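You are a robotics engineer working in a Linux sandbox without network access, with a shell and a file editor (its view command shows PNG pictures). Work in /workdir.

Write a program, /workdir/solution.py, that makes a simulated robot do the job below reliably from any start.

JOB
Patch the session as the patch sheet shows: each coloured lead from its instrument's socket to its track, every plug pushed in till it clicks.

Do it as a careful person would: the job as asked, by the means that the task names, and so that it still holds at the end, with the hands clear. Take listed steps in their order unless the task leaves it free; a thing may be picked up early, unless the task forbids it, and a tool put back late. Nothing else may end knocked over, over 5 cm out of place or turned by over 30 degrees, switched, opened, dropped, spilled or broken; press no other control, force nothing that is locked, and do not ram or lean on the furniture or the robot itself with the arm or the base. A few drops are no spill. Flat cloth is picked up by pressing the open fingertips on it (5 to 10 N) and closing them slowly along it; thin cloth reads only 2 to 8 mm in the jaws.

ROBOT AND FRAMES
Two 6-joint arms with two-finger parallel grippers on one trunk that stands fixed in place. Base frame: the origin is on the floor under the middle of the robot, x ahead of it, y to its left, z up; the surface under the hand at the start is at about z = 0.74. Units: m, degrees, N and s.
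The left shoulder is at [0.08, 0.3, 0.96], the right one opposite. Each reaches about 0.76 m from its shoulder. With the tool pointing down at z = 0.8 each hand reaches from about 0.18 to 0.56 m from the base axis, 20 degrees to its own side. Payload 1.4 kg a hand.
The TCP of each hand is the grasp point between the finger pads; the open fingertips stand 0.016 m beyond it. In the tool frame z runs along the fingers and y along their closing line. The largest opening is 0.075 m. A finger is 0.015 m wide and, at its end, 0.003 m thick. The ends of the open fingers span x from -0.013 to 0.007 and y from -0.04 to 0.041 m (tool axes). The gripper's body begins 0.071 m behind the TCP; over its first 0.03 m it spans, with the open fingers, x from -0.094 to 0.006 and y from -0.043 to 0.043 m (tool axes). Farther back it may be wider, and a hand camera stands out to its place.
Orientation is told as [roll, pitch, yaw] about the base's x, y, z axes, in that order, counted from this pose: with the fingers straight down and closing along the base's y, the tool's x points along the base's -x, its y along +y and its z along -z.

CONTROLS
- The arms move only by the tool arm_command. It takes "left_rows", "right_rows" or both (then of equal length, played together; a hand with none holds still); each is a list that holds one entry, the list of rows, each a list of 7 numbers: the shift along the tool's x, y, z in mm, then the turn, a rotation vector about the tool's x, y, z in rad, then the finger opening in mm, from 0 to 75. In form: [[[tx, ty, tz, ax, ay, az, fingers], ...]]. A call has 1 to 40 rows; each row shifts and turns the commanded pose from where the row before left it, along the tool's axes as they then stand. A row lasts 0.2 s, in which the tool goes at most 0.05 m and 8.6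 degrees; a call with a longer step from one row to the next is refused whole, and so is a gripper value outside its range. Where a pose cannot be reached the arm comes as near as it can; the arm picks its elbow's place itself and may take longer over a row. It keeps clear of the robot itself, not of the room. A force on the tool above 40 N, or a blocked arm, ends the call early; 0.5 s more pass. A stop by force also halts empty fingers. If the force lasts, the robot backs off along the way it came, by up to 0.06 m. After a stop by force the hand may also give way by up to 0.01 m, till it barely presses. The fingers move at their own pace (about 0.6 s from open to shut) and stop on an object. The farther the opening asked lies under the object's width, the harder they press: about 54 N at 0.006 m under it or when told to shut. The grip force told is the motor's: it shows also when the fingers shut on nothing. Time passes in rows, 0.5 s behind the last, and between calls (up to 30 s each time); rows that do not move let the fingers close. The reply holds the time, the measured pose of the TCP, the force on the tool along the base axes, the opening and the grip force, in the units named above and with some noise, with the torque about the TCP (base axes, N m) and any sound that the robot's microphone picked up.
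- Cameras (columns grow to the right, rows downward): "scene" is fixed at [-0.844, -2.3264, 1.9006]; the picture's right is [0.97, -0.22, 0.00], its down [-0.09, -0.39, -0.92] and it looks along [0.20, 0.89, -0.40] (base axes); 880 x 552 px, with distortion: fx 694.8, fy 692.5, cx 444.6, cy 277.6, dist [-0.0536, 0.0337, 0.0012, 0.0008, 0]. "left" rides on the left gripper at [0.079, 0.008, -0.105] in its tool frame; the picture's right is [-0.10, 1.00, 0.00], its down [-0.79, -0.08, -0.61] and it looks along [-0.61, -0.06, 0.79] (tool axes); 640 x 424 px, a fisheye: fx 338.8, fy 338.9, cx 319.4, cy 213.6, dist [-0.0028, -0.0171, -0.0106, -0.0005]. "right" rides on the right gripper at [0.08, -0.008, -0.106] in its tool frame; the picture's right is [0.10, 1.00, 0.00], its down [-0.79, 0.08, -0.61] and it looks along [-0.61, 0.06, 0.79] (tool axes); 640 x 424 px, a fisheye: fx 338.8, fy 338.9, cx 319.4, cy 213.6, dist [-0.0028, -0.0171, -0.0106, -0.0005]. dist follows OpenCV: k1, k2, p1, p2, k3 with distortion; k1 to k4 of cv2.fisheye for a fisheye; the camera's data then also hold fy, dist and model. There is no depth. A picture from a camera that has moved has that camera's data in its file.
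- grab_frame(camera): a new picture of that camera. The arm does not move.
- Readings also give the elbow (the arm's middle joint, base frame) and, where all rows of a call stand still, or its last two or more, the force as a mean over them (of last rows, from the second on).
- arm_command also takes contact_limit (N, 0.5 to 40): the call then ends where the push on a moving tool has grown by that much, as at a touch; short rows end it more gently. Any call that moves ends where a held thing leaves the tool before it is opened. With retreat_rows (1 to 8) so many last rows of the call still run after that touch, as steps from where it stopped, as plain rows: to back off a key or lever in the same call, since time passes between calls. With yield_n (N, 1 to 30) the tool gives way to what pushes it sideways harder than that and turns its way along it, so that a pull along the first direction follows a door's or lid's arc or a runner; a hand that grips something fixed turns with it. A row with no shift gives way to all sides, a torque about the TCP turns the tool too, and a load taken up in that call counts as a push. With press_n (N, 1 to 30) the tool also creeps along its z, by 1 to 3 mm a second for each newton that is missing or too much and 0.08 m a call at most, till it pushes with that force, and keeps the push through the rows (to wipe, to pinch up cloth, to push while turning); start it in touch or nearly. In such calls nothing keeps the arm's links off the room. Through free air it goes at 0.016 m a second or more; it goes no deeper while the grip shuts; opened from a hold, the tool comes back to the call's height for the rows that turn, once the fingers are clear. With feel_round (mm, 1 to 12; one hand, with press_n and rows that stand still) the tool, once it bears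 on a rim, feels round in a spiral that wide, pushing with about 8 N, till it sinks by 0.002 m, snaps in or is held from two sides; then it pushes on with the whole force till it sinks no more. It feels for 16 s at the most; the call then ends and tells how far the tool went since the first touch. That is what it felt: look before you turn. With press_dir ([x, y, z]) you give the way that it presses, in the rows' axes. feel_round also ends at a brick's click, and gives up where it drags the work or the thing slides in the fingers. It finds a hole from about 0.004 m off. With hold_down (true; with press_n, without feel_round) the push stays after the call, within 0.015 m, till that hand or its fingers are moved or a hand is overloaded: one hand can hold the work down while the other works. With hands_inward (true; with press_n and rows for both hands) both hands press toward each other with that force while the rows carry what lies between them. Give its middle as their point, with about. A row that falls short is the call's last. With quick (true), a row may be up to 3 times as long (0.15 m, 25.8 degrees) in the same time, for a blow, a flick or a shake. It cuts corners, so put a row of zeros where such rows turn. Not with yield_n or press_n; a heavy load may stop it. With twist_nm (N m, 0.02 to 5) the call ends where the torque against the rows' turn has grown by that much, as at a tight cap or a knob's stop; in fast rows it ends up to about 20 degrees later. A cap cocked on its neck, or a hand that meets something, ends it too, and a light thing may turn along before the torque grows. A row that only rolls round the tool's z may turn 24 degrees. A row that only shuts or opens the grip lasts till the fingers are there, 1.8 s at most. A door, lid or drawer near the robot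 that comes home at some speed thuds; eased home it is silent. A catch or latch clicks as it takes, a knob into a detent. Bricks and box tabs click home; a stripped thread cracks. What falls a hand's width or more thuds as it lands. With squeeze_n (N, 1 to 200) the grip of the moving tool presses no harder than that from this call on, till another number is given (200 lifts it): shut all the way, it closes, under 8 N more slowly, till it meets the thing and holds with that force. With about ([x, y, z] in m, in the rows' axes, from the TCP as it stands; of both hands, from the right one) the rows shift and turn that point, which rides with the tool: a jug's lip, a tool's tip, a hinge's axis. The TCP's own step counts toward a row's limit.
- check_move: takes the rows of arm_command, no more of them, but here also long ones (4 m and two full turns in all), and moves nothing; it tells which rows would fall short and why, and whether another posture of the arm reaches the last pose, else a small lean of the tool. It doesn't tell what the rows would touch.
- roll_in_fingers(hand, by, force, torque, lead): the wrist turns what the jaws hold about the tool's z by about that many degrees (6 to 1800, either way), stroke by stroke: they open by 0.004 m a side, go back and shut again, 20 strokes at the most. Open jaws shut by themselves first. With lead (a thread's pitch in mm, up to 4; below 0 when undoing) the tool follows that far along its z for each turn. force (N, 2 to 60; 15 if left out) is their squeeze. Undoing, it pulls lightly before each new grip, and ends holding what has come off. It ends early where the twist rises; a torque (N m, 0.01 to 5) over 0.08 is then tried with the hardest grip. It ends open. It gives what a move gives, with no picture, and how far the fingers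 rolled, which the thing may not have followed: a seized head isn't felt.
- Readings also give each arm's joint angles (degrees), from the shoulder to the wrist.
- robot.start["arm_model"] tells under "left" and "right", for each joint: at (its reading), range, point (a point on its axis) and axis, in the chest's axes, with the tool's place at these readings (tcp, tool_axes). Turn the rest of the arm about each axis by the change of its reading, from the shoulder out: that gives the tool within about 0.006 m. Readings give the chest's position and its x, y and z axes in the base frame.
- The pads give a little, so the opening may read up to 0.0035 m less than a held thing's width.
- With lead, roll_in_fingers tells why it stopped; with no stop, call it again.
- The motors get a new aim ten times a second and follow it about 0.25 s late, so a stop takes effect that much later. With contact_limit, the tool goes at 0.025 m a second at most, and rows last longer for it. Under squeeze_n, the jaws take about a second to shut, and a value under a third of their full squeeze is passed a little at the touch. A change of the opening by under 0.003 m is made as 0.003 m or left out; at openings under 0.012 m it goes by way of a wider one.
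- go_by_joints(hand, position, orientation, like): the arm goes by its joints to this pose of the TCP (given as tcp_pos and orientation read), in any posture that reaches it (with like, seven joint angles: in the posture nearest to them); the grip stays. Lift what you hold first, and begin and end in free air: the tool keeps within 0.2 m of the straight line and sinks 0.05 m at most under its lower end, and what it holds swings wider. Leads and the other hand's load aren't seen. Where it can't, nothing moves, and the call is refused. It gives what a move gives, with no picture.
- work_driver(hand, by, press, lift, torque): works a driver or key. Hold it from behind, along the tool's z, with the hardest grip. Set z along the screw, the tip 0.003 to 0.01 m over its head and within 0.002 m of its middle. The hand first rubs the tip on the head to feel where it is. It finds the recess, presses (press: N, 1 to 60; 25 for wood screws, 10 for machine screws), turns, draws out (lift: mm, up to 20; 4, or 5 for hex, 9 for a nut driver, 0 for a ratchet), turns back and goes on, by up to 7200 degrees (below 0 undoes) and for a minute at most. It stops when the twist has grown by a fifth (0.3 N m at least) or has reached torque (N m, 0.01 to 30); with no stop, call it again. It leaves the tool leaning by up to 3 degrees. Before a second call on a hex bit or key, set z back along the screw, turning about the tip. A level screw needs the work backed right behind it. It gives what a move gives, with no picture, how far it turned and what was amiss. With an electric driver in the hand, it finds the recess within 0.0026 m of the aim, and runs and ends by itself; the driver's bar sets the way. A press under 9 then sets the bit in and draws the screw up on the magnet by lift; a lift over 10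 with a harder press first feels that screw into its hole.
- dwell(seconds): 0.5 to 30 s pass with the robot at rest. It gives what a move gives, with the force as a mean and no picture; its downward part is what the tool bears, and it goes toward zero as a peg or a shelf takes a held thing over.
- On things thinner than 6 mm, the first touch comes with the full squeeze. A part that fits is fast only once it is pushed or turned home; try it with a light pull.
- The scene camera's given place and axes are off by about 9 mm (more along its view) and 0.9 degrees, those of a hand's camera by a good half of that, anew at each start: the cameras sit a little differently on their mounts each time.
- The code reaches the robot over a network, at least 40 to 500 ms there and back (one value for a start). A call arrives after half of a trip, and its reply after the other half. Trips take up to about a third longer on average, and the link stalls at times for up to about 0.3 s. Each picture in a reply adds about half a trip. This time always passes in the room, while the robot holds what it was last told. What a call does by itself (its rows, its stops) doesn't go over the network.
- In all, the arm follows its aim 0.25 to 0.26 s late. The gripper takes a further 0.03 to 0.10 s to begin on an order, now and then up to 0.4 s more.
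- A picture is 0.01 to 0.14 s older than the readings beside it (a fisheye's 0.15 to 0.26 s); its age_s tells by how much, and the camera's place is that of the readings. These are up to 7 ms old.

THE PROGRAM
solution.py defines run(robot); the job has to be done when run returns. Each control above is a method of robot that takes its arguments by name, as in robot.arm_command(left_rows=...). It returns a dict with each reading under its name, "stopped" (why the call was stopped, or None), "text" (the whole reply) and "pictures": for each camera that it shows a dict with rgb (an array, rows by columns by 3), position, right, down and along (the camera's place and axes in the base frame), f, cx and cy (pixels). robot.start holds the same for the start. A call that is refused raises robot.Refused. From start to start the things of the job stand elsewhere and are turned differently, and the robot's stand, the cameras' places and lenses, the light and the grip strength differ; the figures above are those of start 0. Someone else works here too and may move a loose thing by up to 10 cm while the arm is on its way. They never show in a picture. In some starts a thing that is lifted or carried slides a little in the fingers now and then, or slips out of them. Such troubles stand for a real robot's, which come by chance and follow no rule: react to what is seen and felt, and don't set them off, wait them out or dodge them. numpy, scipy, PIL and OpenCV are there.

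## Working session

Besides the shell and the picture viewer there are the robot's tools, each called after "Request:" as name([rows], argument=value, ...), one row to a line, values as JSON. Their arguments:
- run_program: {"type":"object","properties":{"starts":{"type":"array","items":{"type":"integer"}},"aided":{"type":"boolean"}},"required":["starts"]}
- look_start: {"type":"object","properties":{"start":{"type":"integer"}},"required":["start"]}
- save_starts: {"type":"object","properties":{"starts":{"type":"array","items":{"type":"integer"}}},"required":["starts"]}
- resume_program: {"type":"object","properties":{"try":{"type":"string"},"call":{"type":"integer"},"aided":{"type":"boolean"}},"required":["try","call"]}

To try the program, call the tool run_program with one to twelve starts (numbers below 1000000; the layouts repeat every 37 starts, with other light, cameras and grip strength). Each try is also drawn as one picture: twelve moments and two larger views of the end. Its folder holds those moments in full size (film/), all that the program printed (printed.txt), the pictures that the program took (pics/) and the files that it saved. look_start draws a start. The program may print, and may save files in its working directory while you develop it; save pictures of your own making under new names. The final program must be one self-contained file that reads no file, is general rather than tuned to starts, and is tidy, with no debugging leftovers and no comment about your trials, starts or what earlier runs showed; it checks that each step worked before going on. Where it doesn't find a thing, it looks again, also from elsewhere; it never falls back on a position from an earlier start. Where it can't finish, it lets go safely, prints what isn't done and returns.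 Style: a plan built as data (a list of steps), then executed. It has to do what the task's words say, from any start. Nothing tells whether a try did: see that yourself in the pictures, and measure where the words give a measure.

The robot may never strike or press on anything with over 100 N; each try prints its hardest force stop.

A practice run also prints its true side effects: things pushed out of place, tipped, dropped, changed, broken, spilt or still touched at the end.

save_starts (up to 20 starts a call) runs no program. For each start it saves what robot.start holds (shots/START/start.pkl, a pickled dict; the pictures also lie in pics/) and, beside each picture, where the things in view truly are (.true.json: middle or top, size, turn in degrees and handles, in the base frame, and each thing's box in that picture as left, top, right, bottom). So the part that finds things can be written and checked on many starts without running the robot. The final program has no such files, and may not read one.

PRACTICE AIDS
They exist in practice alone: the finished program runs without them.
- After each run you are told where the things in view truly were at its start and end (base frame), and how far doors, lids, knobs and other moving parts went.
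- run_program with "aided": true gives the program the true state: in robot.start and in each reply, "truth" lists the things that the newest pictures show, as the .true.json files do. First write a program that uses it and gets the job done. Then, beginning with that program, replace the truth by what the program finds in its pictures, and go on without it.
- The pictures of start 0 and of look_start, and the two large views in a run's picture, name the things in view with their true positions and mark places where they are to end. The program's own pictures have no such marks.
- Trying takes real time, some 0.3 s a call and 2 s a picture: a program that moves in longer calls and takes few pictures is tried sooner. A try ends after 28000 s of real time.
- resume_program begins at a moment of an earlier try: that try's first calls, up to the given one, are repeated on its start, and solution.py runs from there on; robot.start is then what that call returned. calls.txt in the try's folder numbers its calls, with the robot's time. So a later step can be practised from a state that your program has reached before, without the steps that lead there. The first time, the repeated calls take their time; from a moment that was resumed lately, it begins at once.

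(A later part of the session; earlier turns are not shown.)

```bash
cd /workdir && cat src/00_head.py src/40_hand.py
```

```text
"""Patch the session: plug each coloured lead into the sockets that the patch sheet names."""
import contextlib
import functools
import itertools
import math
from dataclasses import dataclass

import cv2
import numpy as np
from scipy.optimize import least_squares, linear_sum_assignment

inv = np.linalg.inv
norm = np.linalg.norm

# The bay's frame: origin on the mat under the middle of the front panel, x into the bay, z up.
UPPER = np.array([[0, 0.1875 - 0.05 * i, 0.0747] for i in range(8)])
LOWER = np.array([[0, 0.1625 - 0.05 * i, 0.0330] for i in range(8)])
SOCKETS = np.vstack([UPPER, LOWER])
LABEL_OFFSET = 0.0178
BAY_HALF_WIDTH, BAY_HEIGHT, BAY_DEPTH = 0.218, 0.102, 0.08
MAT_HEIGHT = 0.748


class Trouble(Exception):
    """A step did not work out."""


class Hopeless(Trouble):
    """A step cannot be done as things lie."""


# ---------------------------------------------------------------- geometry

def turn(vector):
    return cv2.Rodrigues(np.asarray(vector, float))[0]


def turn_vector(rotation):
    skew = (rotation - rotation.T)[[2, 0, 1], [1, 2, 0]] / 2
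    sine, cosine = norm(skew), (np.trace(rotation) - 1) / 2
    if cosine < -0.99:
        return cv2.Rodrigues(rotation)[0].ravel()
    return skew * (math.atan2(sine, cosine) / sine if sine > 1e-12 else 1.0)


def frame(rotation=None, position=(0, 0, 0)):
    pose = np.eye(4)
    if rotation is not None:
        pose[:3, :3] = rotation
    pose[:3, 3] = position
    return pose


def shift(x=0.0, y=0.0, z=0.0):
    return frame(position=(x, y, z))


def twist(six):
    return frame(turn(six[3:]), six[:3])


def difference(a, b):
    """Shift and turn from pose a to pose b, along the outer axes."""
    return np.r_[b[:3, 3] - a[:3, 3], turn_vector(b[:3, :3] @ a[:3, :3].T)]


def displaced(pose, six):
    return frame(turn(six[3:]) @ pose[:3, :3], pose[:3, 3] + six[:3])


def apply(pose, points):
    return np.asarray(points, float) @ pose[:3, :3].T + pose[:3, 3]


def euler(roll, pitch, yaw):
    r, p, y = np.radians([roll, pitch, yaw])
    return turn([0, 0, y]) @ turn([0, p, 0]) @ turn([r, 0, 0])


def tool_rotation(lean, yaw=0.0, roll=0.0):
    """Fingers down, leaning forward by lean degrees, rolled about the heading, which is yaw."""
    return euler(roll, 0, yaw) @ euler(0, -lean, 0) @ np.diag([-1.0, 1.0, -1.0])


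def heading(pose):
    return math.degrees(math.atan2(pose[1, 0], pose[0, 0]))


def placed(x, y, z=0.0, yaw=0.0, pitch=0.0):
    return frame(euler(0, pitch, yaw), (x, y, z))


def wrapped(degrees):
    return (degrees + 180) % 360 - 180


def nearest_rotation(matrix):
    u, _, v = np.linalg.svd(np.array(matrix, float))
    return u @ v



class Hand:
    """An arm with its gripper and camera. Its poses are in the frame that the bay had at first."""

    STIFFNESS = np.array([280.0, 320.0, 300.0, 13.3, 13.0, 13.0])
    FLEX = np.array([0.0007] * 3 + [0.003] * 3)
    FLAW_SIZES = np.r_[0.05, 0.05, 0.003, 0.05, [0.005] * 3, [0.011] * 3, 0.01, 0.01, 0.04, 0.04, 0.08]

    def __init__(self, robot, side):
        self.robot, self.side = robot, side
        self.chain = Chain(robot.start["arm_model"][side], np.array(robot.start["chest position"]))
        self.joints = self.chain.home
        self.take(robot.start)
        self.aim, self.opening, self.resting, self.clicks = self.joints, 75.0, False, 0
        self.stand = np.eye(4)
        self.flaws = np.zeros(15)  # of the stand (4), the camera's mount (6) and the joints' zeros (5)
        self.mounts, self.sightings, self.fingertips = [], [], []
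        self.mat = None
        self.note_fingers(View(robot.start["pictures"][side]))

    def take(self, reply):
        self.reply, name = reply, self.side + "_"
        self.read = frame(euler(*reply[name + "orientation"]) @ np.diag([-1.0, 1.0, -1.0]), reply[name + "tcp_pos"])
        told = np.radians(np.array(reply[name + "joint angles"])[Chain.JOINTS])
        solved = self.chain.solve(self.read, told)
        self.joints = told if solved is None else solved
        self.width = reply[name + "grip_width"]
        self.load = np.r_[reply[name + "wrist_force"], reply[name + "torque"]]

    # What the readings truly mean

    def slip(self, joints, flaws):
        """How far the links lie from where the motors are read."""
        pose, axes, points = self.chain.unfold(joints)
        weight = np.cross(pose[:3, 3] - 0.12 * pose[:3, 2] - points, (0, 0, -1.0))
        return np.r_[0, flaws[10:]] + 0.03 * (weight * axes).sum(1)

    def footing(self, flaws):
        return frame(turn([0, 0, flaws[3]]), flaws[:3]) @ self.stand

    def truly(self, joints, flaws=None):
        flaws = self.flaws if flaws is None else flaws
        return self.footing(flaws) @ self.chain.forward(joints + self.slip(joints, flaws))

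    def joints_for(self, pose):
        pose = inv(self.footing(self.flaws)) @ pose
        joints = self.chain.solve(pose, self.chain.guess(pose))
        return None if joints is None else joints - self.slip(joints, self.flaws)

    def allows(self, joints, spare=4.0):
        """Whether the joints can stand so, with the hand and its camera clear of the robot's own base."""
        if self.chain.slack(joints) < spare:
            return False
        tool = self.chain.forward(joints)
        lens, grip = apply(tool, self.told_mount[:3, 3]), tool[:3, 3]
        least = 0.193 + 0.008 * abs(tool[1, 0]) + 0.0013 * spare
        return lens[2] > 0.92 or abs(lens[1]) > 0.46 or (lens[0] > least and grip[0] > 0.238)

    def reaches(self, pose, spare=4.0):
        return self.allows(self.joints_for(pose), spare)

    def bearing(self, point):
        """The direction from the shoulder to a point, in degrees."""
        x, y, _ = point - apply(self.footing(self.flaws), self.chain.points[0])
        return math.degrees(math.atan2(y, x))

    def balls(self, joints):
        """Balls that take in the hand and the forearm at some joint angles."""
        points = apply(self.footing(self.flaws), self.chain.unfold(joints + self.slip(joints, self.flaws))[2])
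        forearm = np.c_[np.linspace(points[2], points[3], 6), np.full(6, 0.04)]
        return np.vstack([np.c_[apply(self.truly(joints), HAND_BALLS[:, :3]), HAND_BALLS[:, 3]], forearm])

    @property
    def pose(self):
        return self.truly(self.joints)

    @property
    def mount(self):
        return self.told_mount @ twist(self.flaws[4:10])

    def look(self):
        view = View(self.robot.grab_frame(camera=self.side)["pictures"][self.side])
        self.note_fingers(view)
        self.place(view)
        view.mat = self.mat
        return view

    def view_joints(self, view):
        joints = self.chain.solve(view.read @ inv(self.told_mount), view.joints)
        return view.joints if joints is None else joints

    def place(self, view):
        view.tool = self.truly(self.view_joints(view))
        view.pose = view.tool @ self.mount

    def note_fingers(self, view):
        """Notes where the camera is told to sit, and where it sees the tips of the open fingers."""
        view.joints = self.joints
        if len(self.mounts) < 9:
            self.mounts.append(inv(self.read) @ view.read)
            mean = np.mean(self.mounts, 0)
            self.told_mount = frame(nearest_rotation(mean[:3, :3]), mean[:3, 3])
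        if self.width < 0.05:
            return
        light = np.log(view.rgb.max(2).astype(np.float32) + 20)
        u, v = np.meshgrid(*[np.arange(-14.0, 15.0)] * 2)
        for side in (1, -1):
            depth = np.minimum(np.minimum(v, 2.3 + 0.28 * v + side * u), 0.8 * (2.3 + 0.76 * v - side * u))
            wedge = cv2.GaussianBlur(np.clip(0.5 - depth, 0, 1).astype(np.float32), (0, 0), 1.0)
            point = np.array([0.0055, side * (self.width / 2 + 0.0015), 0.0132])
            guess = view.pixels(apply(inv(self.told_mount), point))
            cut = cv2.getRectSubPix(light, (121, 121), tuple(map(float, guess)))
            best, offset = peak(cv2.matchTemplate(cut, wedge, cv2.TM_CCOEFF_NORMED))
            if best > 0.92:
                self.fingertips.append((point, guess + offset))

    def calibrate(self):
        """Fits the arm's flaws to the pictures of the bay and the fingertips; gives each picture's misfit."""
        views = self.sightings
        joints = [self.view_joints(view) for view in views]
        points, pixels = (np.array([tip[k] for tip in self.fingertips]) for k in (0, 1))

        def misfit(flaws):
            mount = self.told_mount @ twist(flaws[4:10])
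            parts = [v.trust @ difference(v.surveyed, self.truly(q, flaws) @ mount) for v, q in zip(views, joints)]
            if len(points):
                parts.append((views[0].pixels(apply(inv(mount), points)) - pixels).ravel() / 0.8)
            return np.r_[np.concatenate(parts), flaws / self.FLAW_SIZES]

        fit = least_squares(misfit, self.flaws, x_scale=self.FLAW_SIZES, loss="soft_l1", f_scale=2.0, max_nfev=25)
        self.flaws = fit.x
        return norm(fit.fun[:6 * len(views)].reshape(-1, 6), axis=1)

    # Moving

    def rows(self, path):
        """The argument that takes the arm from its aim through a list of joint angles."""
        poses = [self.chain.forward(joints) for joints in [self.aim, *path]]
        moves = [inv(a) @ b for a, b in zip(poses, poses[1:])]
        rows = [[*map(float, m[:3, 3] * 1000), *map(float, turn_vector(m[:3, :3])), self.opening] for m in moves]
        return {self.side + "_rows": [rows]}

    def clears(self, route):
        """Whether the robot would go a route without meeting itself."""
        try:
            return "short by" not in self.robot.check_move(**self.rows(route))["text"]
        except self.robot.Refused:
            return False

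    def play(self, route, step=0.035, hold=0, **options):
        """Leads the joints' aims through a list of angles; tells why the arm stopped, if it did."""
        path, last = [], self.aim
        for joints in route:
            change = difference(self.chain.forward(last), self.chain.forward(joints))
            count = int(max(norm(change[:3]) / step, norm(change[3:]) / 0.11, np.abs(joints - last).max() / 0.11)) + 1
            path += list(np.linspace(last, joints, count + 1)[1:])
            last = joints
        path += [last] * hold
        for first in range(0, len(path), 40):
            try:
                reply = self.robot.arm_command(**self.rows(path[first:first + 40]), **options)
            except self.robot.Refused as refusal:
                return f"refused ({refusal})"
            self.take(reply)
            self.aim, self.resting = path[first:first + 40][-1], False
            self.clicks += any(line.startswith("heard") and "snap" in line for line in reply["text"].splitlines())
            if reply["stopped"] or "out of reach" in reply["text"]:
                self.aim = self.joints
                return reply["stopped"] or "out of reach"
        return None

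    def must(self, route, **options):
        stop = self.play(route, **options)
        if stop:
            raise Trouble(f"the {self.side} arm stopped: {stop}")

    def route(self, poses, step):
        """Joint angles along straight lines from pose to pose; the joints bridge any stretch that is out of reach."""
        if not self.reaches(poses[-1], 1.0):
            raise Trouble(f"the {self.side} arm does not reach that far")
        route, last = [], self.truly(self.aim)
        for pose in poses:
            change = difference(last, pose)
            count = int(max(norm(change[:3]) / step, norm(change[3:]) / 0.1) * 1.05) + 1
            route += [self.joints_for(displaced(last, change * (k + 1) / count)) for k in range(count)]
            last = pose
        return [joints for joints in route if self.allows(joints, 1.0)]

    def go(self, *poses, opening=None, step=0.035, hold=1):
        route = self.route(poses, step)
        if opening is not None:
            self.opening = float(opening)
        self.must(route, step=step, hold=hold)

    def tug(self, poses, retreat):
        """Goes by short stretches, and so many of them back if something holds the hand; tells whether it got there."""
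        route = [self.aim] + self.route(poses, 0.013)
        for first in range(1, len(route), 2):
            self.must(route[first:first + 2], hold=1)
            print("    tug", self.miss()[:3] * 1000, self.load[:3].round())  # dbg
            if norm(self.miss()[:3]) > 0.013:
                self.must(route[first::-1][:2 * retreat], hold=1)
                return False
        return True

    def travel(self, pose, opening=None, height=0.15):
        """Goes to a pose by a way that lies above the bay and the leads."""
        over = [shift(z=max(height - end[2, 3], 0)) @ end for end in (self.truly(self.aim), pose)]
        self.go(*over, pose, opening=opening)

    def withdraw(self, away):
        """Moves off by a shift, or by as much of it as the arm can."""
        poses = [shift(*share * np.asarray(away)) @ self.truly(self.aim) for share in (1, 0.75, 0.5, 0.25)]
        for pose in [pose for pose in poses if self.reaches(pose, 1.0)][:1]:
            self.go(pose, step=0.012)

    def rest(self):
        if not self.resting:
            place = (0.30, 0.46 if self.side == "left" else -0.46, 1.02)
            self.travel(self.footing(self.flaws) @ frame(tool_rotation(20), place))
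            self.resting = True
            if norm(self.miss()[:3]) > 0.012:
                print("    resync", self.side, self.miss() * 1000)  # dbg
                self.aim = self.joints

    def fingers(self, opening):
        self.opening = float(opening)
        self.play([], hold=3)

    def shut(self):
        """Closes the fingers slowly, and only then with their whole force."""
        self.opening = 0.0
        for _ in range(4):
            before = self.width
            self.play([], hold=3, squeeze_n=7)
            print("    shut", self.width, self.reply[self.side + "_gripper_force"], self.load[:3].round(), self.reply["time_s"])  # dbg
            if self.width < 0.0145 or self.width > before - 0.001:
                break
        self.play([], hold=3, squeeze_n=200)
        print("    shut", self.width, self.reply[self.side + "_gripper_force"], self.load[:3].round(), self.reply["time_s"])  # dbg

    def miss(self):
        return difference(self.chain.forward(self.aim), self.read)

    def tremble(self, joints, size=1.0, rows=8):
        """Aims that swing about the joint angles less and less, so that friction lets the arm come to them."""
        swing = np.radians([0.4, 0.4, 0.4, 1.0, 1.0, 1.0]) * size
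        middles = np.broadcast_to(joints, (rows + 1, 6))
        aims = [middle + swing * (1 - k / rows) * (-1) ** k for k, middle in enumerate(middles)]
        return [aim if self.allows(aim, 1.0) else middle for aim, middle in zip(aims, middles)]

    def settle(self, pose):
        """Comes to a pose in free air as exactly as the arm can."""
        joints = self.route([pose], 1.0)[-1]
        for _ in range(3):
            self.must(self.tremble(joints, 1.3), step=0.02, hold=1)
            miss = self.miss()
            print("    settle", self.side, miss[:3] * 1000, np.degrees(miss[3:]))  # dbg
            if norm(miss[:3]) < 0.0022 and norm(miss[3:]) < 0.012:
                return
            if norm(miss[:3]) > 0.016:
                raise Trouble(f"something holds the {self.side} hand back")
            self.aim = self.joints

    def creep(self, pose):
        """Comes very slowly to a near pose where the hand may touch something."""
        joints = self.route([pose], 1.0)[-1]
        self.must(self.tremble([*np.linspace(self.aim, joints, 11), joints, joints], 0.9, 12), hold=1)
        print("    creep", self.miss()[:3] * 1000, self.load[:3].round())  # dbg

    def strained(self):
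        """The tool's pose, with the bending of the links under the present load."""
        return self.truly(self.joints + self.FLEX * (self.chain.jacobian(self.joints)[1].T @ self.load))

    def pressing(self, pose, force, point):
        """The joints' aims that hold the tool at a pose while it presses with a force at a point of the tool."""
        joints = self.joints_for(pose)
        if joints is None:
            raise Trouble(f"the {self.side} arm does not reach that far")
        tool, jacobian = self.chain.jacobian(joints + self.slip(joints, self.flaws))
        force = self.footing(self.flaws)[:3, :3].T @ force
        torques = jacobian.T @ np.r_[force, np.cross(tool[:3, :3] @ point, force)]
        return joints + torques * (1 / self.STIFFNESS + self.FLEX)

    def hardest(self, pose, direction, point):
        """The most force that the tool can press with before the arm would count as blocked."""
        free = self.chain.forward(self.pressing(pose, 0 * direction, point))
        for force in range(28, 0, -1):
            aim = self.pressing(pose, force * direction, point)
            if self.chain.slack(aim) > 3 and norm(difference(free, self.chain.forward(aim))[:3]) < 0.108:
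                return force
        return 0
```

```bash
cd /workdir && cat src/70_patcher.py src/80_plan.py
```

```text
# ---------------------------------------------------------------- patching

@dataclass(frozen=True)
class Step:
    """A plug of one colour is to go into one socket."""
    colour: str
    socket: int

    def __str__(self):
        return f"{self.colour} plug into {'track' if self.socket >= 8 else 'instrument socket'} {self.socket % 8 + 1}"


@dataclass(frozen=True)
class Way:
    """How a hand can put a plug into a socket: its lean, its roll about the plug, and the depth that it starts at."""
    hand: Hand
    lean: float
    roll: float
    front: float


def must_lift(plug, partner, goal, lying):
    """Whether a lead has to go through the air, because sliding would drag it far or across a lying one."""
    crossed = any(min(plug, goal) < high and low < max(plug, goal) for low, high in lying)
    return crossed or abs(partner - goal) > 0.25


class Patcher:
    """Carries out the steps."""

    TRIES = 12
    FRONTS = (-0.017, -0.012, -0.007)

    def __init__(self, bench):
        self.bench = bench
        self.step, self.barred = None, None
        self.carrier, self.held = None, None

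    def do(self, step, troubled=False):
        """Tries a step till it is done, or till nothing more can be tried."""
        bench, chances = self.bench, 2
        self.step, self.barred, bench.misses = step, None, []
        bench.seated.pop(step.socket, None)
        for _ in range(self.TRIES):
            try:
                depth = self.sticking_depth() if troubled else None
                troubled = False
                if depth is None:
                    self.fetch()
                else:
                    self.finish(depth)
            except Trouble as trouble:
                print(f"{step}: {trouble}")
                troubled, chances = True, chances - isinstance(trouble, Hopeless)
                self.let_go()
                bench.check_bay()
            if step.socket in bench.seated or not chances:
                return

    def inspect(self, steps):
        """Looks along the bay; gives the steps whose plug is not seen fully home."""
        bench, doubtful = self.bench, list(steps)
        for y in (0.13, 0.0, -0.13, 0.065, -0.065, 0.19, -0.19):
            near = [step for step in doubtful if abs(SOCKETS[step.socket, 1] - y) < 0.11]
            view = bench.overhead(-0.02, y) if near else None
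            for step in near if view else ():
                spare = 0.003 if step.socket in bench.seated else 0.0
                if (bench.depth_in(step.colour, step.socket, view) or 0) > SHAFT - spare:
                    doubtful.remove(step)
        print("inspect", [str(step) for step in doubtful])  # dbg
        return doubtful

    # Choosing

    @property
    def goal(self):
        return SOCKETS[self.step.socket, 1]

    def before(self, roll, depth):
        """The pose of a plug that is in line with the step's socket, and so deep in it."""
        return self.bench.mouth(self.step.socket) @ frame(euler(roll, 0, 0)) @ shift(depth - TIP)

    def ways(self, leans, fronts):
        bench, ways = self.bench, []
        hands = (bench.left, bench.right) if self.goal > 0.1 else (bench.right, bench.left)
        for hand, lean in itertools.product(hands, leans):
            for roll, front in itertools.product((0, 12, -12, 20, -20), fronts):
                poses = [self.before(roll, depth) @ inv(grip_on(lean)) for depth in (SHAFT, 0.01, front)]
                if all(bench.room(pose, 19) > 0.002 and hand.reaches(pose) for pose in poses):
                    ways.append(Way(hand, lean, roll, front))
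                    break
        if not ways:
            raise Hopeless("no hand gets at the socket")
        return [way for way in ways if way.hand is not self.barred] or ways

    def opening_for(self, hand, plug, grip, crowded=False):
        """How wide the fingers may be open to come down on a plug, or None if the hand cannot take it so."""
        pose = plug @ inv(grip)
        if not (hand.reaches(pose, 6) and hand.reaches(shift(z=0.04) @ pose, 6)):
            return None
        others = [] if crowded else self.bench.loose_plugs(but=plug)
        for opening in (22,) if crowded else (34, 28, 22):
            if all(self.bench.room(shift(z=z) @ pose, opening, others) > 0.002 for z in np.arange(0, 0.1, 0.015)):
                return opening
        return None

    def haul(self, plug, goal):
        """How the lead gets to a place along the bay by one plug: the cost, and where its other plug is to land."""
        bench, colour = self.bench, self.step.colour
        y = bench.along(plug)
        cost = 0.1 * bench.misses_at(plug) ** 2
        partners = [other for other in bench.loose[colour] if other is not plug]
        lying = [(bench.along(other),) * 2 for c in TINTS if c != colour for other in bench.loose[c]]
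        if bench.wanted(colour) == 1 or (partners and not must_lift(y, bench.along(partners[0]), goal, lying)):
            return cost + 0.2 * abs(y - goal) + 0.3 * any(abs(bench.along(p) - goal) < 0.025 for p in partners), None
        side = np.sign((inv(plug) @ partners[0])[1, 3]) if partners else 1
        for extra, sides in ((0.1, (side,)), (0.4, (-side,))):
            lane = free_lane(goal, bench.spans(colour), sides)
            if lane is not None:
                return cost + extra, lane
        return cost + 0.6, goal - 0.045 * np.sign(goal)

    def resting_places(self):
        """Poses on the mat before the bay where a plug may be laid, each with its cost."""
        bench, colour = self.bench, self.step.colour
        anchors = [bench.along(plug) for plug in bench.seated_plugs(colour)]
        spans = bench.spans(colour) + [(y, y) for y in anchors]
        for y in np.arange(-0.26, 0.241, 0.01):
            if all(abs(y - anchor) < 0.17 for anchor in anchors):
                cost = 0.3 * abs(y - self.goal) + 15 * max(0.04 - room_at(y, spans), 0) + 3 * max(abs(y) - 0.21, 0)
                for front, yaw in itertools.product(self.FRONTS, (0, 20, -20, 40, -40, 60, -60, 80, -80)):
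                    yield cost + front + 0.0005 * abs(yaw), bench.bay @ placed(front - TIP, y, BARREL_RADIUS, yaw)

    def tow_path(self, hand, plug, grip, goal):
        """Poses that draw a plug along the mat, off the panel and a little toward a place along the bay; or None."""
        bench = self.bench
        x, y, z = apply(inv(bench.bay), plug[:3, 3])
        for back, aside in itertools.product(np.linspace(np.clip(x + 0.095, 0, 0.05), 0, 5), (0.035, 0)):
            moves = [(-back, share * aside * np.sign(goal - y), min(BARREL_RADIUS - z, 0) + 0.002) for share in (0, 0.5, 1)]
            path = [shift(*bench.bay[:3, :3] @ move) @ plug @ inv(grip) for move in moves]
            if back + aside > 0.012 and all(hand.reaches(pose) and bench.room(pose, 14) > 0.002 for pose in path):
                return path
        return None

    # Getting a plug to its socket

    def fetch(self):
        """Takes a loose plug to its socket and pushes it in, or else lays it where that can be done next."""
        bench = self.bench
        views = bench.find(self.step.colour)
        ways = self.ways((40, 36, 32, 28), self.FRONTS)
        plug = min(bench.loose[self.step.colour], key=lambda plug: self.haul(plug, self.goal)[0])
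        for way in ways if bench.lifts_freely(plug) else ():
            opening = self.opening_for(way.hand, plug, grip_on(way.lean))
            if opening:
                break
        else:
            return self.rearrange(ways, views)
        lane = self.haul(plug, self.goal)[1]
        print(self.step, way.hand.side, way.lean, way.roll, way.front, "opening", opening, "lane", lane, fmt(plug))  # dbg
        if not self.pick(way.hand, plug, grip_on(way.lean), opening, views):
            return self.lay_aside()
        self.carry(self.before(way.roll, way.front), lane)
        return self.insert(way, way.front)

    def rearrange(self, ways, views):
        """Moves a plug that cannot be taken the right way to where it can."""
        for wanted, crowded in itertools.product(([way for way in ways if way.lean > 35], ways), (False, True)):
            for hand, plug, grip, opening, place, lane in self.removals(wanted, crowded):
                print(self.step, "rearrange", hand.side, fmt(plug), "to", fmt(place), "lane", lane)  # dbg
                self.pick(hand, plug, grip, opening, views)
                return self.lay(place, lane)
        return self.tow_out(self.bench.along(min(self.resting_places(), key=lambda item: item[0])[1]), views)

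    def removals(self, ways, crowded):
        """How a plug can be lifted and laid where one of some ways can take it from; the handiest first."""
        bench, loose = self.bench, self.bench.loose[self.step.colour]
        grips = [grip_on(lean, back, roll) for roll in (0, 15, -15) for back in (False, True) for lean in (35, 20, 5)]
        places, options = list(self.resting_places()), []
        for plug, hand in itertools.product(filter(bench.lifts_freely, loose), (bench.right, bench.left)):
            openings = [(grip, self.opening_for(hand, plug, grip, crowded)) for grip in grips]
            openings = [(grip, opening) for grip, opening in openings if opening]
            haul = functools.lru_cache(maxsize=None)(functools.partial(self.haul, plug))
            for cost, place in places if openings else ():
                extra, lane = haul(round(bench.along(place), 4))
                stays = [(bench.along(other),) * 2 for other in loose if other is not plug and lane is None]
                extra += 15 * max(0.04 - room_at(bench.along(place), stays), 0)
                options.append((cost + extra, plug, hand, openings, place, lane))
        for _, plug, hand, openings, place, lane in sorted(options, key=lambda option: option[0])[:1500]:
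            for grip, opening in openings if any(w.hand.reaches(place @ inv(grip_on(w.lean)), 8) for w in ways) else ():
                poses = [shift(z=z) @ place @ inv(grip) for z in (0, 0.03, 0.06)]
                if all(hand.reaches(pose) and bench.room(pose, 24) > 0.002 for pose in poses):
                    yield hand, plug, grip, opening, place, lane

    def tow_out(self, goal, views):
        """Draws a plug that cannot be lifted into the open, by its barrel, its tail or its cord."""
        bench = self.bench
        plugs = sorted(bench.loose[self.step.colour], key=bench.misses_at)
        for plug, behind, crowded, lean, backward, hand in itertools.product(
                plugs, (0, 0.014, 0.028, 0.042), (False, True), (20, 35, 45, 5), (False, True), (bench.right, bench.left)):
            grip = grip_on(lean, backward, 0, behind)
            opening = self.opening_for(hand, plug, grip, crowded)
            if opening and self.tow_path(hand, plug, grip, goal):
                print(self.step, "tow", hand.side, lean, backward, behind, opening, fmt(plug), round(goal, 3))  # dbg
                self.grasp(hand, plug, grip, opening, views)
                return self.tow(hand, grip, goal)
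        raise Hopeless("no hand gets at the plug")

    def tow(self, hand, grip, goal):
        path = self.tow_path(hand, hand.pose @ grip, grip, goal)
        if path:
            hand.tug(path, 1)
        self.release(hand)

    def grasp(self, hand, plug, grip, opening, views):
        """Closes the fingers on a lying plug; gives its exact pose."""
        self.bench.use(hand).travel(shift(z=0.035) @ plug @ inv(grip), opening)
        exact = self.bench.examine(hand, self.step.colour, plug, views)
        pose = placed(*exact[:3, 3], heading(exact)) @ inv(grip)
        hand.settle(shift(z=0.010) @ pose)
        hand.creep(shift(z=-0.0007) @ pose)
        hand.shut()
        return exact

    def pick(self, hand, plug, grip, opening, views):
        """Takes a plug by its barrel; tells whether it lay level, so that its pose in the fingers is known well."""
        bench, colour = self.bench, self.step.colour
        exact = self.grasp(hand, plug, grip, opening, views)
        print("  picked", hand.width, (inv(hand.pose) @ exact - grip)[:3, 3] * 1000)  # dbg
        bench.misses.append(plug[:3, 3])
        self.take_up(hand, exact)
        bench.misses.pop()
        bench.loose[colour] = [other for other in bench.loose[colour] if other is not plug]
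        return abs(exact[2, 0]) < 0.05

    def take_up(self, hand, plug):
        """Notes a plug's pose in the fingers, which have centred it between them."""
        if not 0.011 < hand.width < 0.0155:
            self.release(hand)
            raise Trouble("the fingers did not close on the plug's barrel")
        held = inv(hand.pose) @ plug
        axis = held[:3, 0] * (1, 0, 1) / norm(held[[0, 2], 0])
        side = np.cross(held[:3, 2], axis)
        side /= norm(side)
        self.carrier = hand
        self.held = frame(np.array([axis, side, np.cross(axis, side)]).T, held[:3, 3] * (1, 0, 1))

    def release(self, hand, away=(0, 0, 0.04), opening=24):
        self.carrier = None
        hand.fingers(opening)
        hand.withdraw(away)

    def move(self, way, step=0.02, wary=False):
        """Leads the held plug through some poses and checks that it is still there; a wary hand minds any pull."""
        hand, poses = self.carrier, [pose @ inv(self.held) for pose in way]
        try:
            caught = not hand.tug(poses, 99) if wary else hand.go(*poses, step=step)
        finally:
            if hand.width < 0.01:
                self.bench.loose[self.step.colour].append(hand.pose @ self.held)
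                self.carrier = None
        if self.carrier is None:
            raise Trouble("the plug slipped out of the fingers")
        if caught:
            if (hand.pose @ self.held)[2, 3] < 0.02:
                self.tow(hand, self.held, self.bench.along(way[-1]))
            raise Trouble("the plug is caught in another lead")

    def carry(self, goal, lane=None):
        """Takes the held plug to a pose; given a lane, the whole lead goes by air and its other plug lands there."""
        bench, colour = self.bench, self.step.colour
        start, end = inv(bench.bay) @ self.carrier.pose @ self.held, inv(bench.bay) @ goal
        (x, y, z), (end_x, end_y, end_z) = start[:3, 3], end[:3, 3]
        seated = [(bench.along(plug),) * 2 for plug in bench.seated_plugs()]
        wary = z < 0.02 and room_at(y, seated) < 0.04
        lifted = shift(z=max(0.034 - z, 0)) @ start
        if lane is None:
            sense, way = np.sign(end_y - y), [lifted, shift(min(end_x - x, 0)) @ lifted]
            places = [apply(inv(bench.bay), plug[:3, 3]) for plug in bench.seated_plugs() + bench.loose_plugs()]
            between = [p for p in places if -0.02 < sense * (p[1] - y) < abs(end_y - y) + 0.01]
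            height = max([end_z, lifted[2, 3]] + [p[2] + 0.035 for p in between])
            free = max(min([sense * (p[1] - y) - 0.04 for p in between], default=0.6 * abs(end_y - y)), 0)
            share = free / max(abs(end_y - y), 1e-3)
            turned = heading(start) + share * wrapped(heading(end) - heading(start))
            way += [placed(way[-1][0, 3] + share * (end_x - way[-1][0, 3]), y + sense * free, height, turned),
                    shift(z=height - end_z) @ end, end]
            return self.move([bench.bay @ pose for pose in way], wary=wary)
        over = np.mean([y] + [bench.along(plug) for plug in bench.loose[colour]])
        rise = [lifted, shift(z=max(0.11 - z, 0)) @ start] + [
            placed(-0.05, over, up, heading(start) * share, pitch)
            for up, pitch, share in ((0.14, 0, 1), (0.22, -20, 0.6), (0.32, -40, 0.3), (0.45, -45, 0))]
        touchdown = placed(-0.03, lane, 0, heading(end) / 2)
        fall = [touchdown @ placed(ahead, share * (end_y - lane), up, 0, pitch) for ahead, up, pitch, share in
                ((-0.02, 0.45, -45, 0), (0.05, 0.39, -45, 0), (0.05, 0.32, -45, 0), (0.02, 0.25, -35, 0.2),
                 (-0.02, 0.18, -20, 0.6))] + [shift(z=0.115 - end_z) @ end, end]
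        if wary:
            self.move([bench.bay @ pose for pose in rise[:4]], wary=True)
        bench.loose[colour] = [bench.bay @ touchdown @ shift(-TIP, 0, BARREL_RADIUS)]
        return self.move([bench.bay @ pose for pose in rise[4 * wary:] + fall], 0.016)

    def lay(self, place, lane=None):
        self.carry(shift(z=0.012) @ place, lane)
        self.move([shift(z=0.002) @ place], 0.003)
        self.release(self.carrier)
        self.bench.loose[self.step.colour].append(place)

    def lay_aside(self):
        """Lays the held plug on the nearest free part of the mat."""
        bench, hand = self.bench, self.carrier
        own = [(bench.along(plug),) * 2 for plug in bench.loose[self.step.colour]]
        here = bench.along(hand.pose)

        def cost(item):
            y = bench.along(item[1])
            return item[0] + abs(y - here) + 15 * max(0.04 - room_at(y, own), 0)

        for _, place in sorted(self.resting_places(), key=cost):
            poses = [shift(z=z) @ place @ inv(self.held) for z in (0, 0.02, 0.04, 0.06)]
            if all(hand.reaches(pose) and bench.room(pose, 24) > 0.002 for pose in poses):
                return self.lay(place)
        raise Trouble("there is no room to lay the plug down")

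    def let_go(self):
        """Puts down whatever is held and takes both hands away."""
        if self.carrier is not None:
            with contextlib.suppress(Trouble):
                self.lay_aside()
        if self.carrier is not None:
            hand = self.carrier
            with contextlib.suppress(Trouble):
                hand.tug([shift(z=0.012 - (hand.pose @ self.held)[2, 3]) @ hand.pose], 1)
            self.carrier = None
            hand.fingers(26)
        for hand in sorted((self.bench.left, self.bench.right), key=lambda hand: -hand.pose[2, 3]):
            with contextlib.suppress(Trouble):
                hand.rest()

    # Pushing it home

    def mouth_seen(self, hand, check_grip=False):
        """The socket's pose in a new picture, which also shows whether the held plug has slid in the fingers."""
        bench = self.bench
        view = bench.picture(hand)
        print("  bay", view.sees_bay, view.bay[:3, 3] * 1000, np.degrees(turn_vector(view.bay[:3, :3])), getattr(view, "marks", 0))  # dbg
        slide = slide_of(view, view.tool @ self.held) if check_grip else np.zeros(3)
        if abs(slide[0]) > 0.0035 or abs(slide[2]) > 0.0012:
            self.held = self.held @ shift(*slide)
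            raise Trouble("the plug has slid in the fingers")
        if not view.sees_bay and len(bench.panel.matches(view, inv(view.pose) @ bench.bay, 0.005)[0]) < 3:
            raise Trouble("the bay is not where it was")
        return bench.mouth(self.step.socket, view.bay)

    def insert(self, way, depth):
        """Pushes the held plug home from some depth while the other hand holds the bay."""
        bench, hand, outside = self.bench, way.hand, depth < 0
        push = Push(hand, self.held, self.mouth_seen(hand, outside), way.roll, depth)
        aims = [push.aim(0), push.aim(0, SHAFT - depth), push.aim(14, SHAFT - depth)]
        holder, failure = Holder(bench, hand, self.step.socket, aims), None
        try:
            if holder.pose is None:
                self.barred = hand
                raise Trouble("the free hand cannot hold the bay")
            holder.press()
            push.mouth = self.mouth_seen(hand, outside)
            if outside and not push.enter():
                self.mouth_seen(hand, True)
            push.drive()
        except Trouble as trouble:
            failure = trouble
        if push.clicked or (failure is None and depth > SHAFT - 0.0015):
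            bench.seated[self.step.socket] = self.step.colour
        push.ease()
        if push.depth > 0.012 or hand.width < 0.01:
            self.carrier = None
            hand.fingers(21)
        with contextlib.suppress(Trouble):
            if self.carrier is not None:
                hand.go(push.pose(way.front), step=0.006)
        holder.leave()
        if self.carrier is None:
            hand.withdraw(push.mouth[:3, :3] @ euler(way.roll, 0, 0) @ (-0.012, 0, 0.05))
        if self.step.socket not in bench.seated:
            raise failure or Trouble("the plug did not click")

    def sticking_depth(self):
        """How deep a plug sticks in the step's socket already, or None."""
        for aside in (0.02, -0.03):
            view = self.bench.overhead(-0.02, self.goal + aside)
            depth = self.bench.depth_in(self.step.colour, self.step.socket, view) if view else None
            if depth is not None:
                return depth
        return None

    def finish(self, depth):
        """Takes hold anew of a plug that sticks in its socket, and pushes it home."""
        way = self.ways((50, 45, 40, 36), [depth])[0]
        hand, grip = self.bench.use(way.hand), grip_on(way.lean) @ shift(z=0.003)
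        above = shift(*self.bench.bay[:3, :3] @ euler(way.roll, 0, 0) @ (-0.005, 0, 0.035))
        hand.travel(above @ self.before(way.roll, depth) @ inv(grip), 24)
        plug = self.mouth_seen(hand) @ frame(euler(way.roll, 0, 0)) @ shift(depth - TIP)
        hand.go(plug @ inv(grip), step=0.008)
        hand.settle(plug @ inv(grip))
        hand.shut()
        self.take_up(hand, plug)
        self.insert(way, depth)


# ---------------------------------------------------------------- the plan

def plan_patch(sheet, lying):
    """The steps, lead by lead, in the order that leaves the fingers the most room."""
    def sockets_span(colour):
        return tuple(sorted(SOCKETS[list(sheet[colour]), 1]))

    def burden(colour, done):
        track = SOCKETS[sheet[colour][1], 1]
        waiting = [lying[c] for c in sheet if c != colour and c not in done]
        beside = sum(abs(SOCKETS[sheet[c][0], 1] - track) < 0.03 for c in done)
        covered = sum(any(room_at(y, [sockets_span(colour)]) < 0.035 for y in span) for span in waiting)
        cost = (0, 1, 100)[beside] + 20 * covered
        if must_lift(*sorted(lying[colour], key=lambda y: abs(y - track)), track, waiting):
            lane = free_lane(track, waiting + [sockets_span(c) for c in done])
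            cost += 3 if lane is not None else 15
        return cost

    @functools.lru_cache(maxsize=None)
    def best(done):
        options = [(burden(c, done) + best(done | {c})[0], (c, *best(done | {c})[1])) for c in sheet if c not in done]
        return min(options, key=lambda option: option[0], default=(0, ()))

    return [Step(colour, socket) for colour in best(frozenset())[1] for socket in sheet[colour][::-1]]


def run(robot):
    robot = Spy(robot)  # dbg
    bench = Bench(robot)
    patcher = Patcher(bench)
    undone = None
    try:
        bench.study()
        sheet = read_sheet(bench)
        bench.overview()
        lying = {}
        for colour in sheet:
            if len(bench.loose[colour]) < 2:
                with contextlib.suppress(Hopeless):
                    bench.find(colour)
            places = [bench.along(plug) for plug in bench.loose[colour]] or [math.inf]
            lying[colour] = (min(places), max(places))
        plan = plan_patch(sheet, lying)
        print("plan", [(s.colour, s.socket) for s in plan])  # dbg
        plan = plan[:STEPS]  # dbg
        undone = plan
        for attempt in range(3):
            for step in undone:
                patcher.do(step, troubled=attempt > 0)
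            undone = patcher.inspect(plan)
            if not undone:
                break
    except Trouble as trouble:
        print("Giving up:", trouble)
    finally:  # dbg
        dump(bench)  # dbg
    patcher.let_go()
    if undone is None:
        print("Not done: nothing is patched.")
    for step in undone or ():
        print("Not done:", step)
```

Request:
run_program(starts=[10,22,3])

```text
start 10: the program ran to its end; ended at 319 s after 133 calls; force stops 0; side effects: none; picture: runs/022_start10/film.png
truly, at the start (base frame, m): red jack lead middle [0.267, 0.204, 0.751]; red jack plug middle [0.367, 0.23, 0.755], turned -87.0 degrees; red jack plug middle [0.369, 0.187, 0.755], turned -87.0 degrees; orange jack lead middle [0.298, -0.396, 0.751]; orange jack plug middle [0.4, -0.373, 0.755], turned -90.0 degrees; orange jack plug middle [0.4, -0.417, 0.755], turned -90.0 degrees; yellow jack lead middle [0.238, 0.059, 0.751]; yellow jack plug middle [0.34, 0.082, 0.755], turned -90.0 degrees; yellow jack plug middle [0.34, 0.038, 0.755], turned -90.0 degrees; green jack lead middle [0.238, -0.18, 0.751]; green jack plug middle [0.34, -0.158, 0.755], turned -90.0 degrees; green jack plug middle [0.34, -0.202, 0.755], turned -90.0 degrees; blue jack lead middle [0.262, 0.296, 0.751]; blue jack plug middle [0.363, 0.322, 0.755], turned -87.0 degrees; blue jack plug middle [0.365, 0.278, 0.755], turned -87.0 degrees; purple jack lead middle [0.298, -0.491, 0.751]
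truly, at the end (base frame, m): red jack lead middle [0.267, 0.204, 0.751]; red jack plug middle [0.367, 0.23, 0.755], turned -87.0 degrees; red jack plug middle [0.369, 0.187, 0.755], turned -87.0 degrees; orange jack lead middle [0.299, -0.396, 0.751]; orange jack plug middle [0.4, -0.373, 0.755], turned -90.0 degrees; orange jack plug middle [0.401, -0.417, 0.755], turned -90.0 degrees; yellow jack lead middle [0.239, 0.059, 0.751]; yellow jack plug middle [0.341, 0.082, 0.755], turned -90.0 degrees; yellow jack plug middle [0.341, 0.038, 0.755], turned -90.0 degrees; green jack lead middle [0.296, -0.158, 0.792]; green jack plug middle [0.396, -0.123, 0.824], turned -90.0 degrees; green jack plug middle [0.396, -0.198, 0.782], turned -90.0 degrees; blue jack lead middle [0.262, 0.296, 0.751]; blue jack plug middle [0.363, 0.322, 0.755], turned -87.0 degrees; blue jack plug middle [0.365, 0.278, 0.755], turned -87.0 degrees; purple jack lead middle [0.299, -0.491, 0.751]

start 22: the program ran to its end; ended at 388 s after 159 calls; force stops 0; side effects: none; picture: runs/022_start22/film.png
truly, at the start (base frame, m): red jack lead middle [0.284, 0.059, 0.751]; red jack plug middle [0.387, 0.076, 0.755], turned -92.0 degrees; red jack plug middle [0.385, 0.033, 0.755], turned -92.0 degrees; orange jack lead middle [0.298, -0.545, 0.751]; orange jack plug middle [0.4, -0.523, 0.755], turned -90.0 degrees; orange jack plug middle [0.4, -0.567, 0.755], turned -90.0 degrees; yellow jack lead middle [0.238, -0.09, 0.751]; yellow jack plug middle [0.34, -0.068, 0.755], turned -90.0 degrees; yellow jack plug middle [0.34, -0.112, 0.755], turned -90.0 degrees; green jack lead middle [0.238, -0.33, 0.751]; green jack plug middle [0.34, -0.308, 0.755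], turned -90.0 degrees; green jack plug middle [0.34, -0.352, 0.755], turned -90.0 degrees; blue jack lead middle [0.287, 0.151, 0.751]; blue jack plug middle [0.39, 0.168, 0.755], turned -92.0 degrees; blue jack plug middle [0.389, 0.124, 0.755], turned -92.0 degrees; purple jack lead middle [0.298, -0.64, 0.751]
truly, at the end (base frame, m): red jack lead middle [0.284, 0.059, 0.751]; red jack plug middle [0.387, 0.076, 0.755], turned -92.0 degrees; red jack plug middle [0.385, 0.033, 0.755], turned -92.0 degrees; orange jack lead middle [0.299, -0.545, 0.751]; orange jack plug middle [0.4, -0.523, 0.755], turned -90.0 degrees; orange jack plug middle [0.4, -0.567, 0.755], turned -90.0 degrees; yellow jack lead middle [0.239, -0.09, 0.751]; yellow jack plug middle [0.341, -0.068, 0.755], turned -90.0 degrees; yellow jack plug middle [0.34, -0.112, 0.755], turned -90.0 degrees; green jack lead middle [0.296, -0.307, 0.791]; green jack plug middle [0.396, -0.273, 0.824], turned -90.0 degrees; green jack plug middle [0.396, -0.348, 0.782], turned -90.0 degrees; blue jack lead middle [0.287, 0.151, 0.751]; blue jack plug middle [0.39, 0.168, 0.755], turned -92.0 degrees; blue jack plug middle [0.389, 0.124, 0.755], turned -92.0 degrees; purple jack lead middle [0.299, -0.64, 0.751]

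start 3: the program ran to its end; ended at 390 s after 156 calls; force stops 0; side effects: none; picture: runs/022_start3/film.png
truly, at the start (base frame, m): red jack lead middle [0.398, 0.096, 0.751]; red jack plug middle [0.5, 0.118, 0.755], turned -90.0 degrees; red jack plug middle [0.5, 0.074, 0.755], turned -90.0 degrees; orange jack lead middle [0.398, -0.496, 0.751]; orange jack plug middle [0.5, -0.473, 0.755], turned -90.0 degrees; orange jack plug middle [0.5, -0.517, 0.755], turned -90.0 degrees; yellow jack lead middle [0.338, -0.041, 0.751]; yellow jack plug middle [0.44, -0.018, 0.755], turned -90.0 degrees; yellow jack plug middle [0.44, -0.062, 0.755], turned -90.0 degrees; green jack lead middle [0.338, -0.28, 0.751]; green jack plug middle [0.44, -0.258, 0.755], turned -90.0 degrees; green jack plug middle [0.44, -0.302, 0.755], turned -90.0 degrees; blue jack lead middle [0.398, 0.188, 0.751]; blue jack plug middle [0.5, 0.21, 0.755], turned -90.0 degrees; blue jack plug middle [0.5, 0.166, 0.755], turned -90.0 degrees; purple jack lead middle [0.398, -0.591, 0.751]
truly, at the end (base frame, m): red jack lead middle [0.398, 0.096, 0.751]; red jack plug middle [0.5, 0.118, 0.755], turned -90.0 degrees; red jack plug middle [0.5, 0.074, 0.755], turned -90.0 degrees; orange jack lead middle [0.399, -0.496, 0.751]; orange jack plug middle [0.501, -0.473, 0.755], turned -90.0 degrees; orange jack plug middle [0.501, -0.517, 0.755], turned -90.0 degrees; yellow jack lead middle [0.339, -0.041, 0.751]; yellow jack plug middle [0.441, -0.018, 0.755], turned -90.0 degrees; yellow jack plug middle [0.441, -0.062, 0.755], turned -90.0 degrees; green jack lead middle [0.396, -0.259, 0.792]; green jack plug middle [0.495, -0.223, 0.824], turned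 -89.0 degrees; green jack plug middle [0.496, -0.298, 0.782], turned -90.0 degrees; blue jack lead middle [0.398, 0.188, 0.751]; blue jack plug middle [0.5, 0.21, 0.755], turned -90.0 degrees; blue jack plug middle [0.5, 0.166, 0.755], turned -90.0 degrees; purple jack lead middle [0.399, -0.591, 0.751]
```

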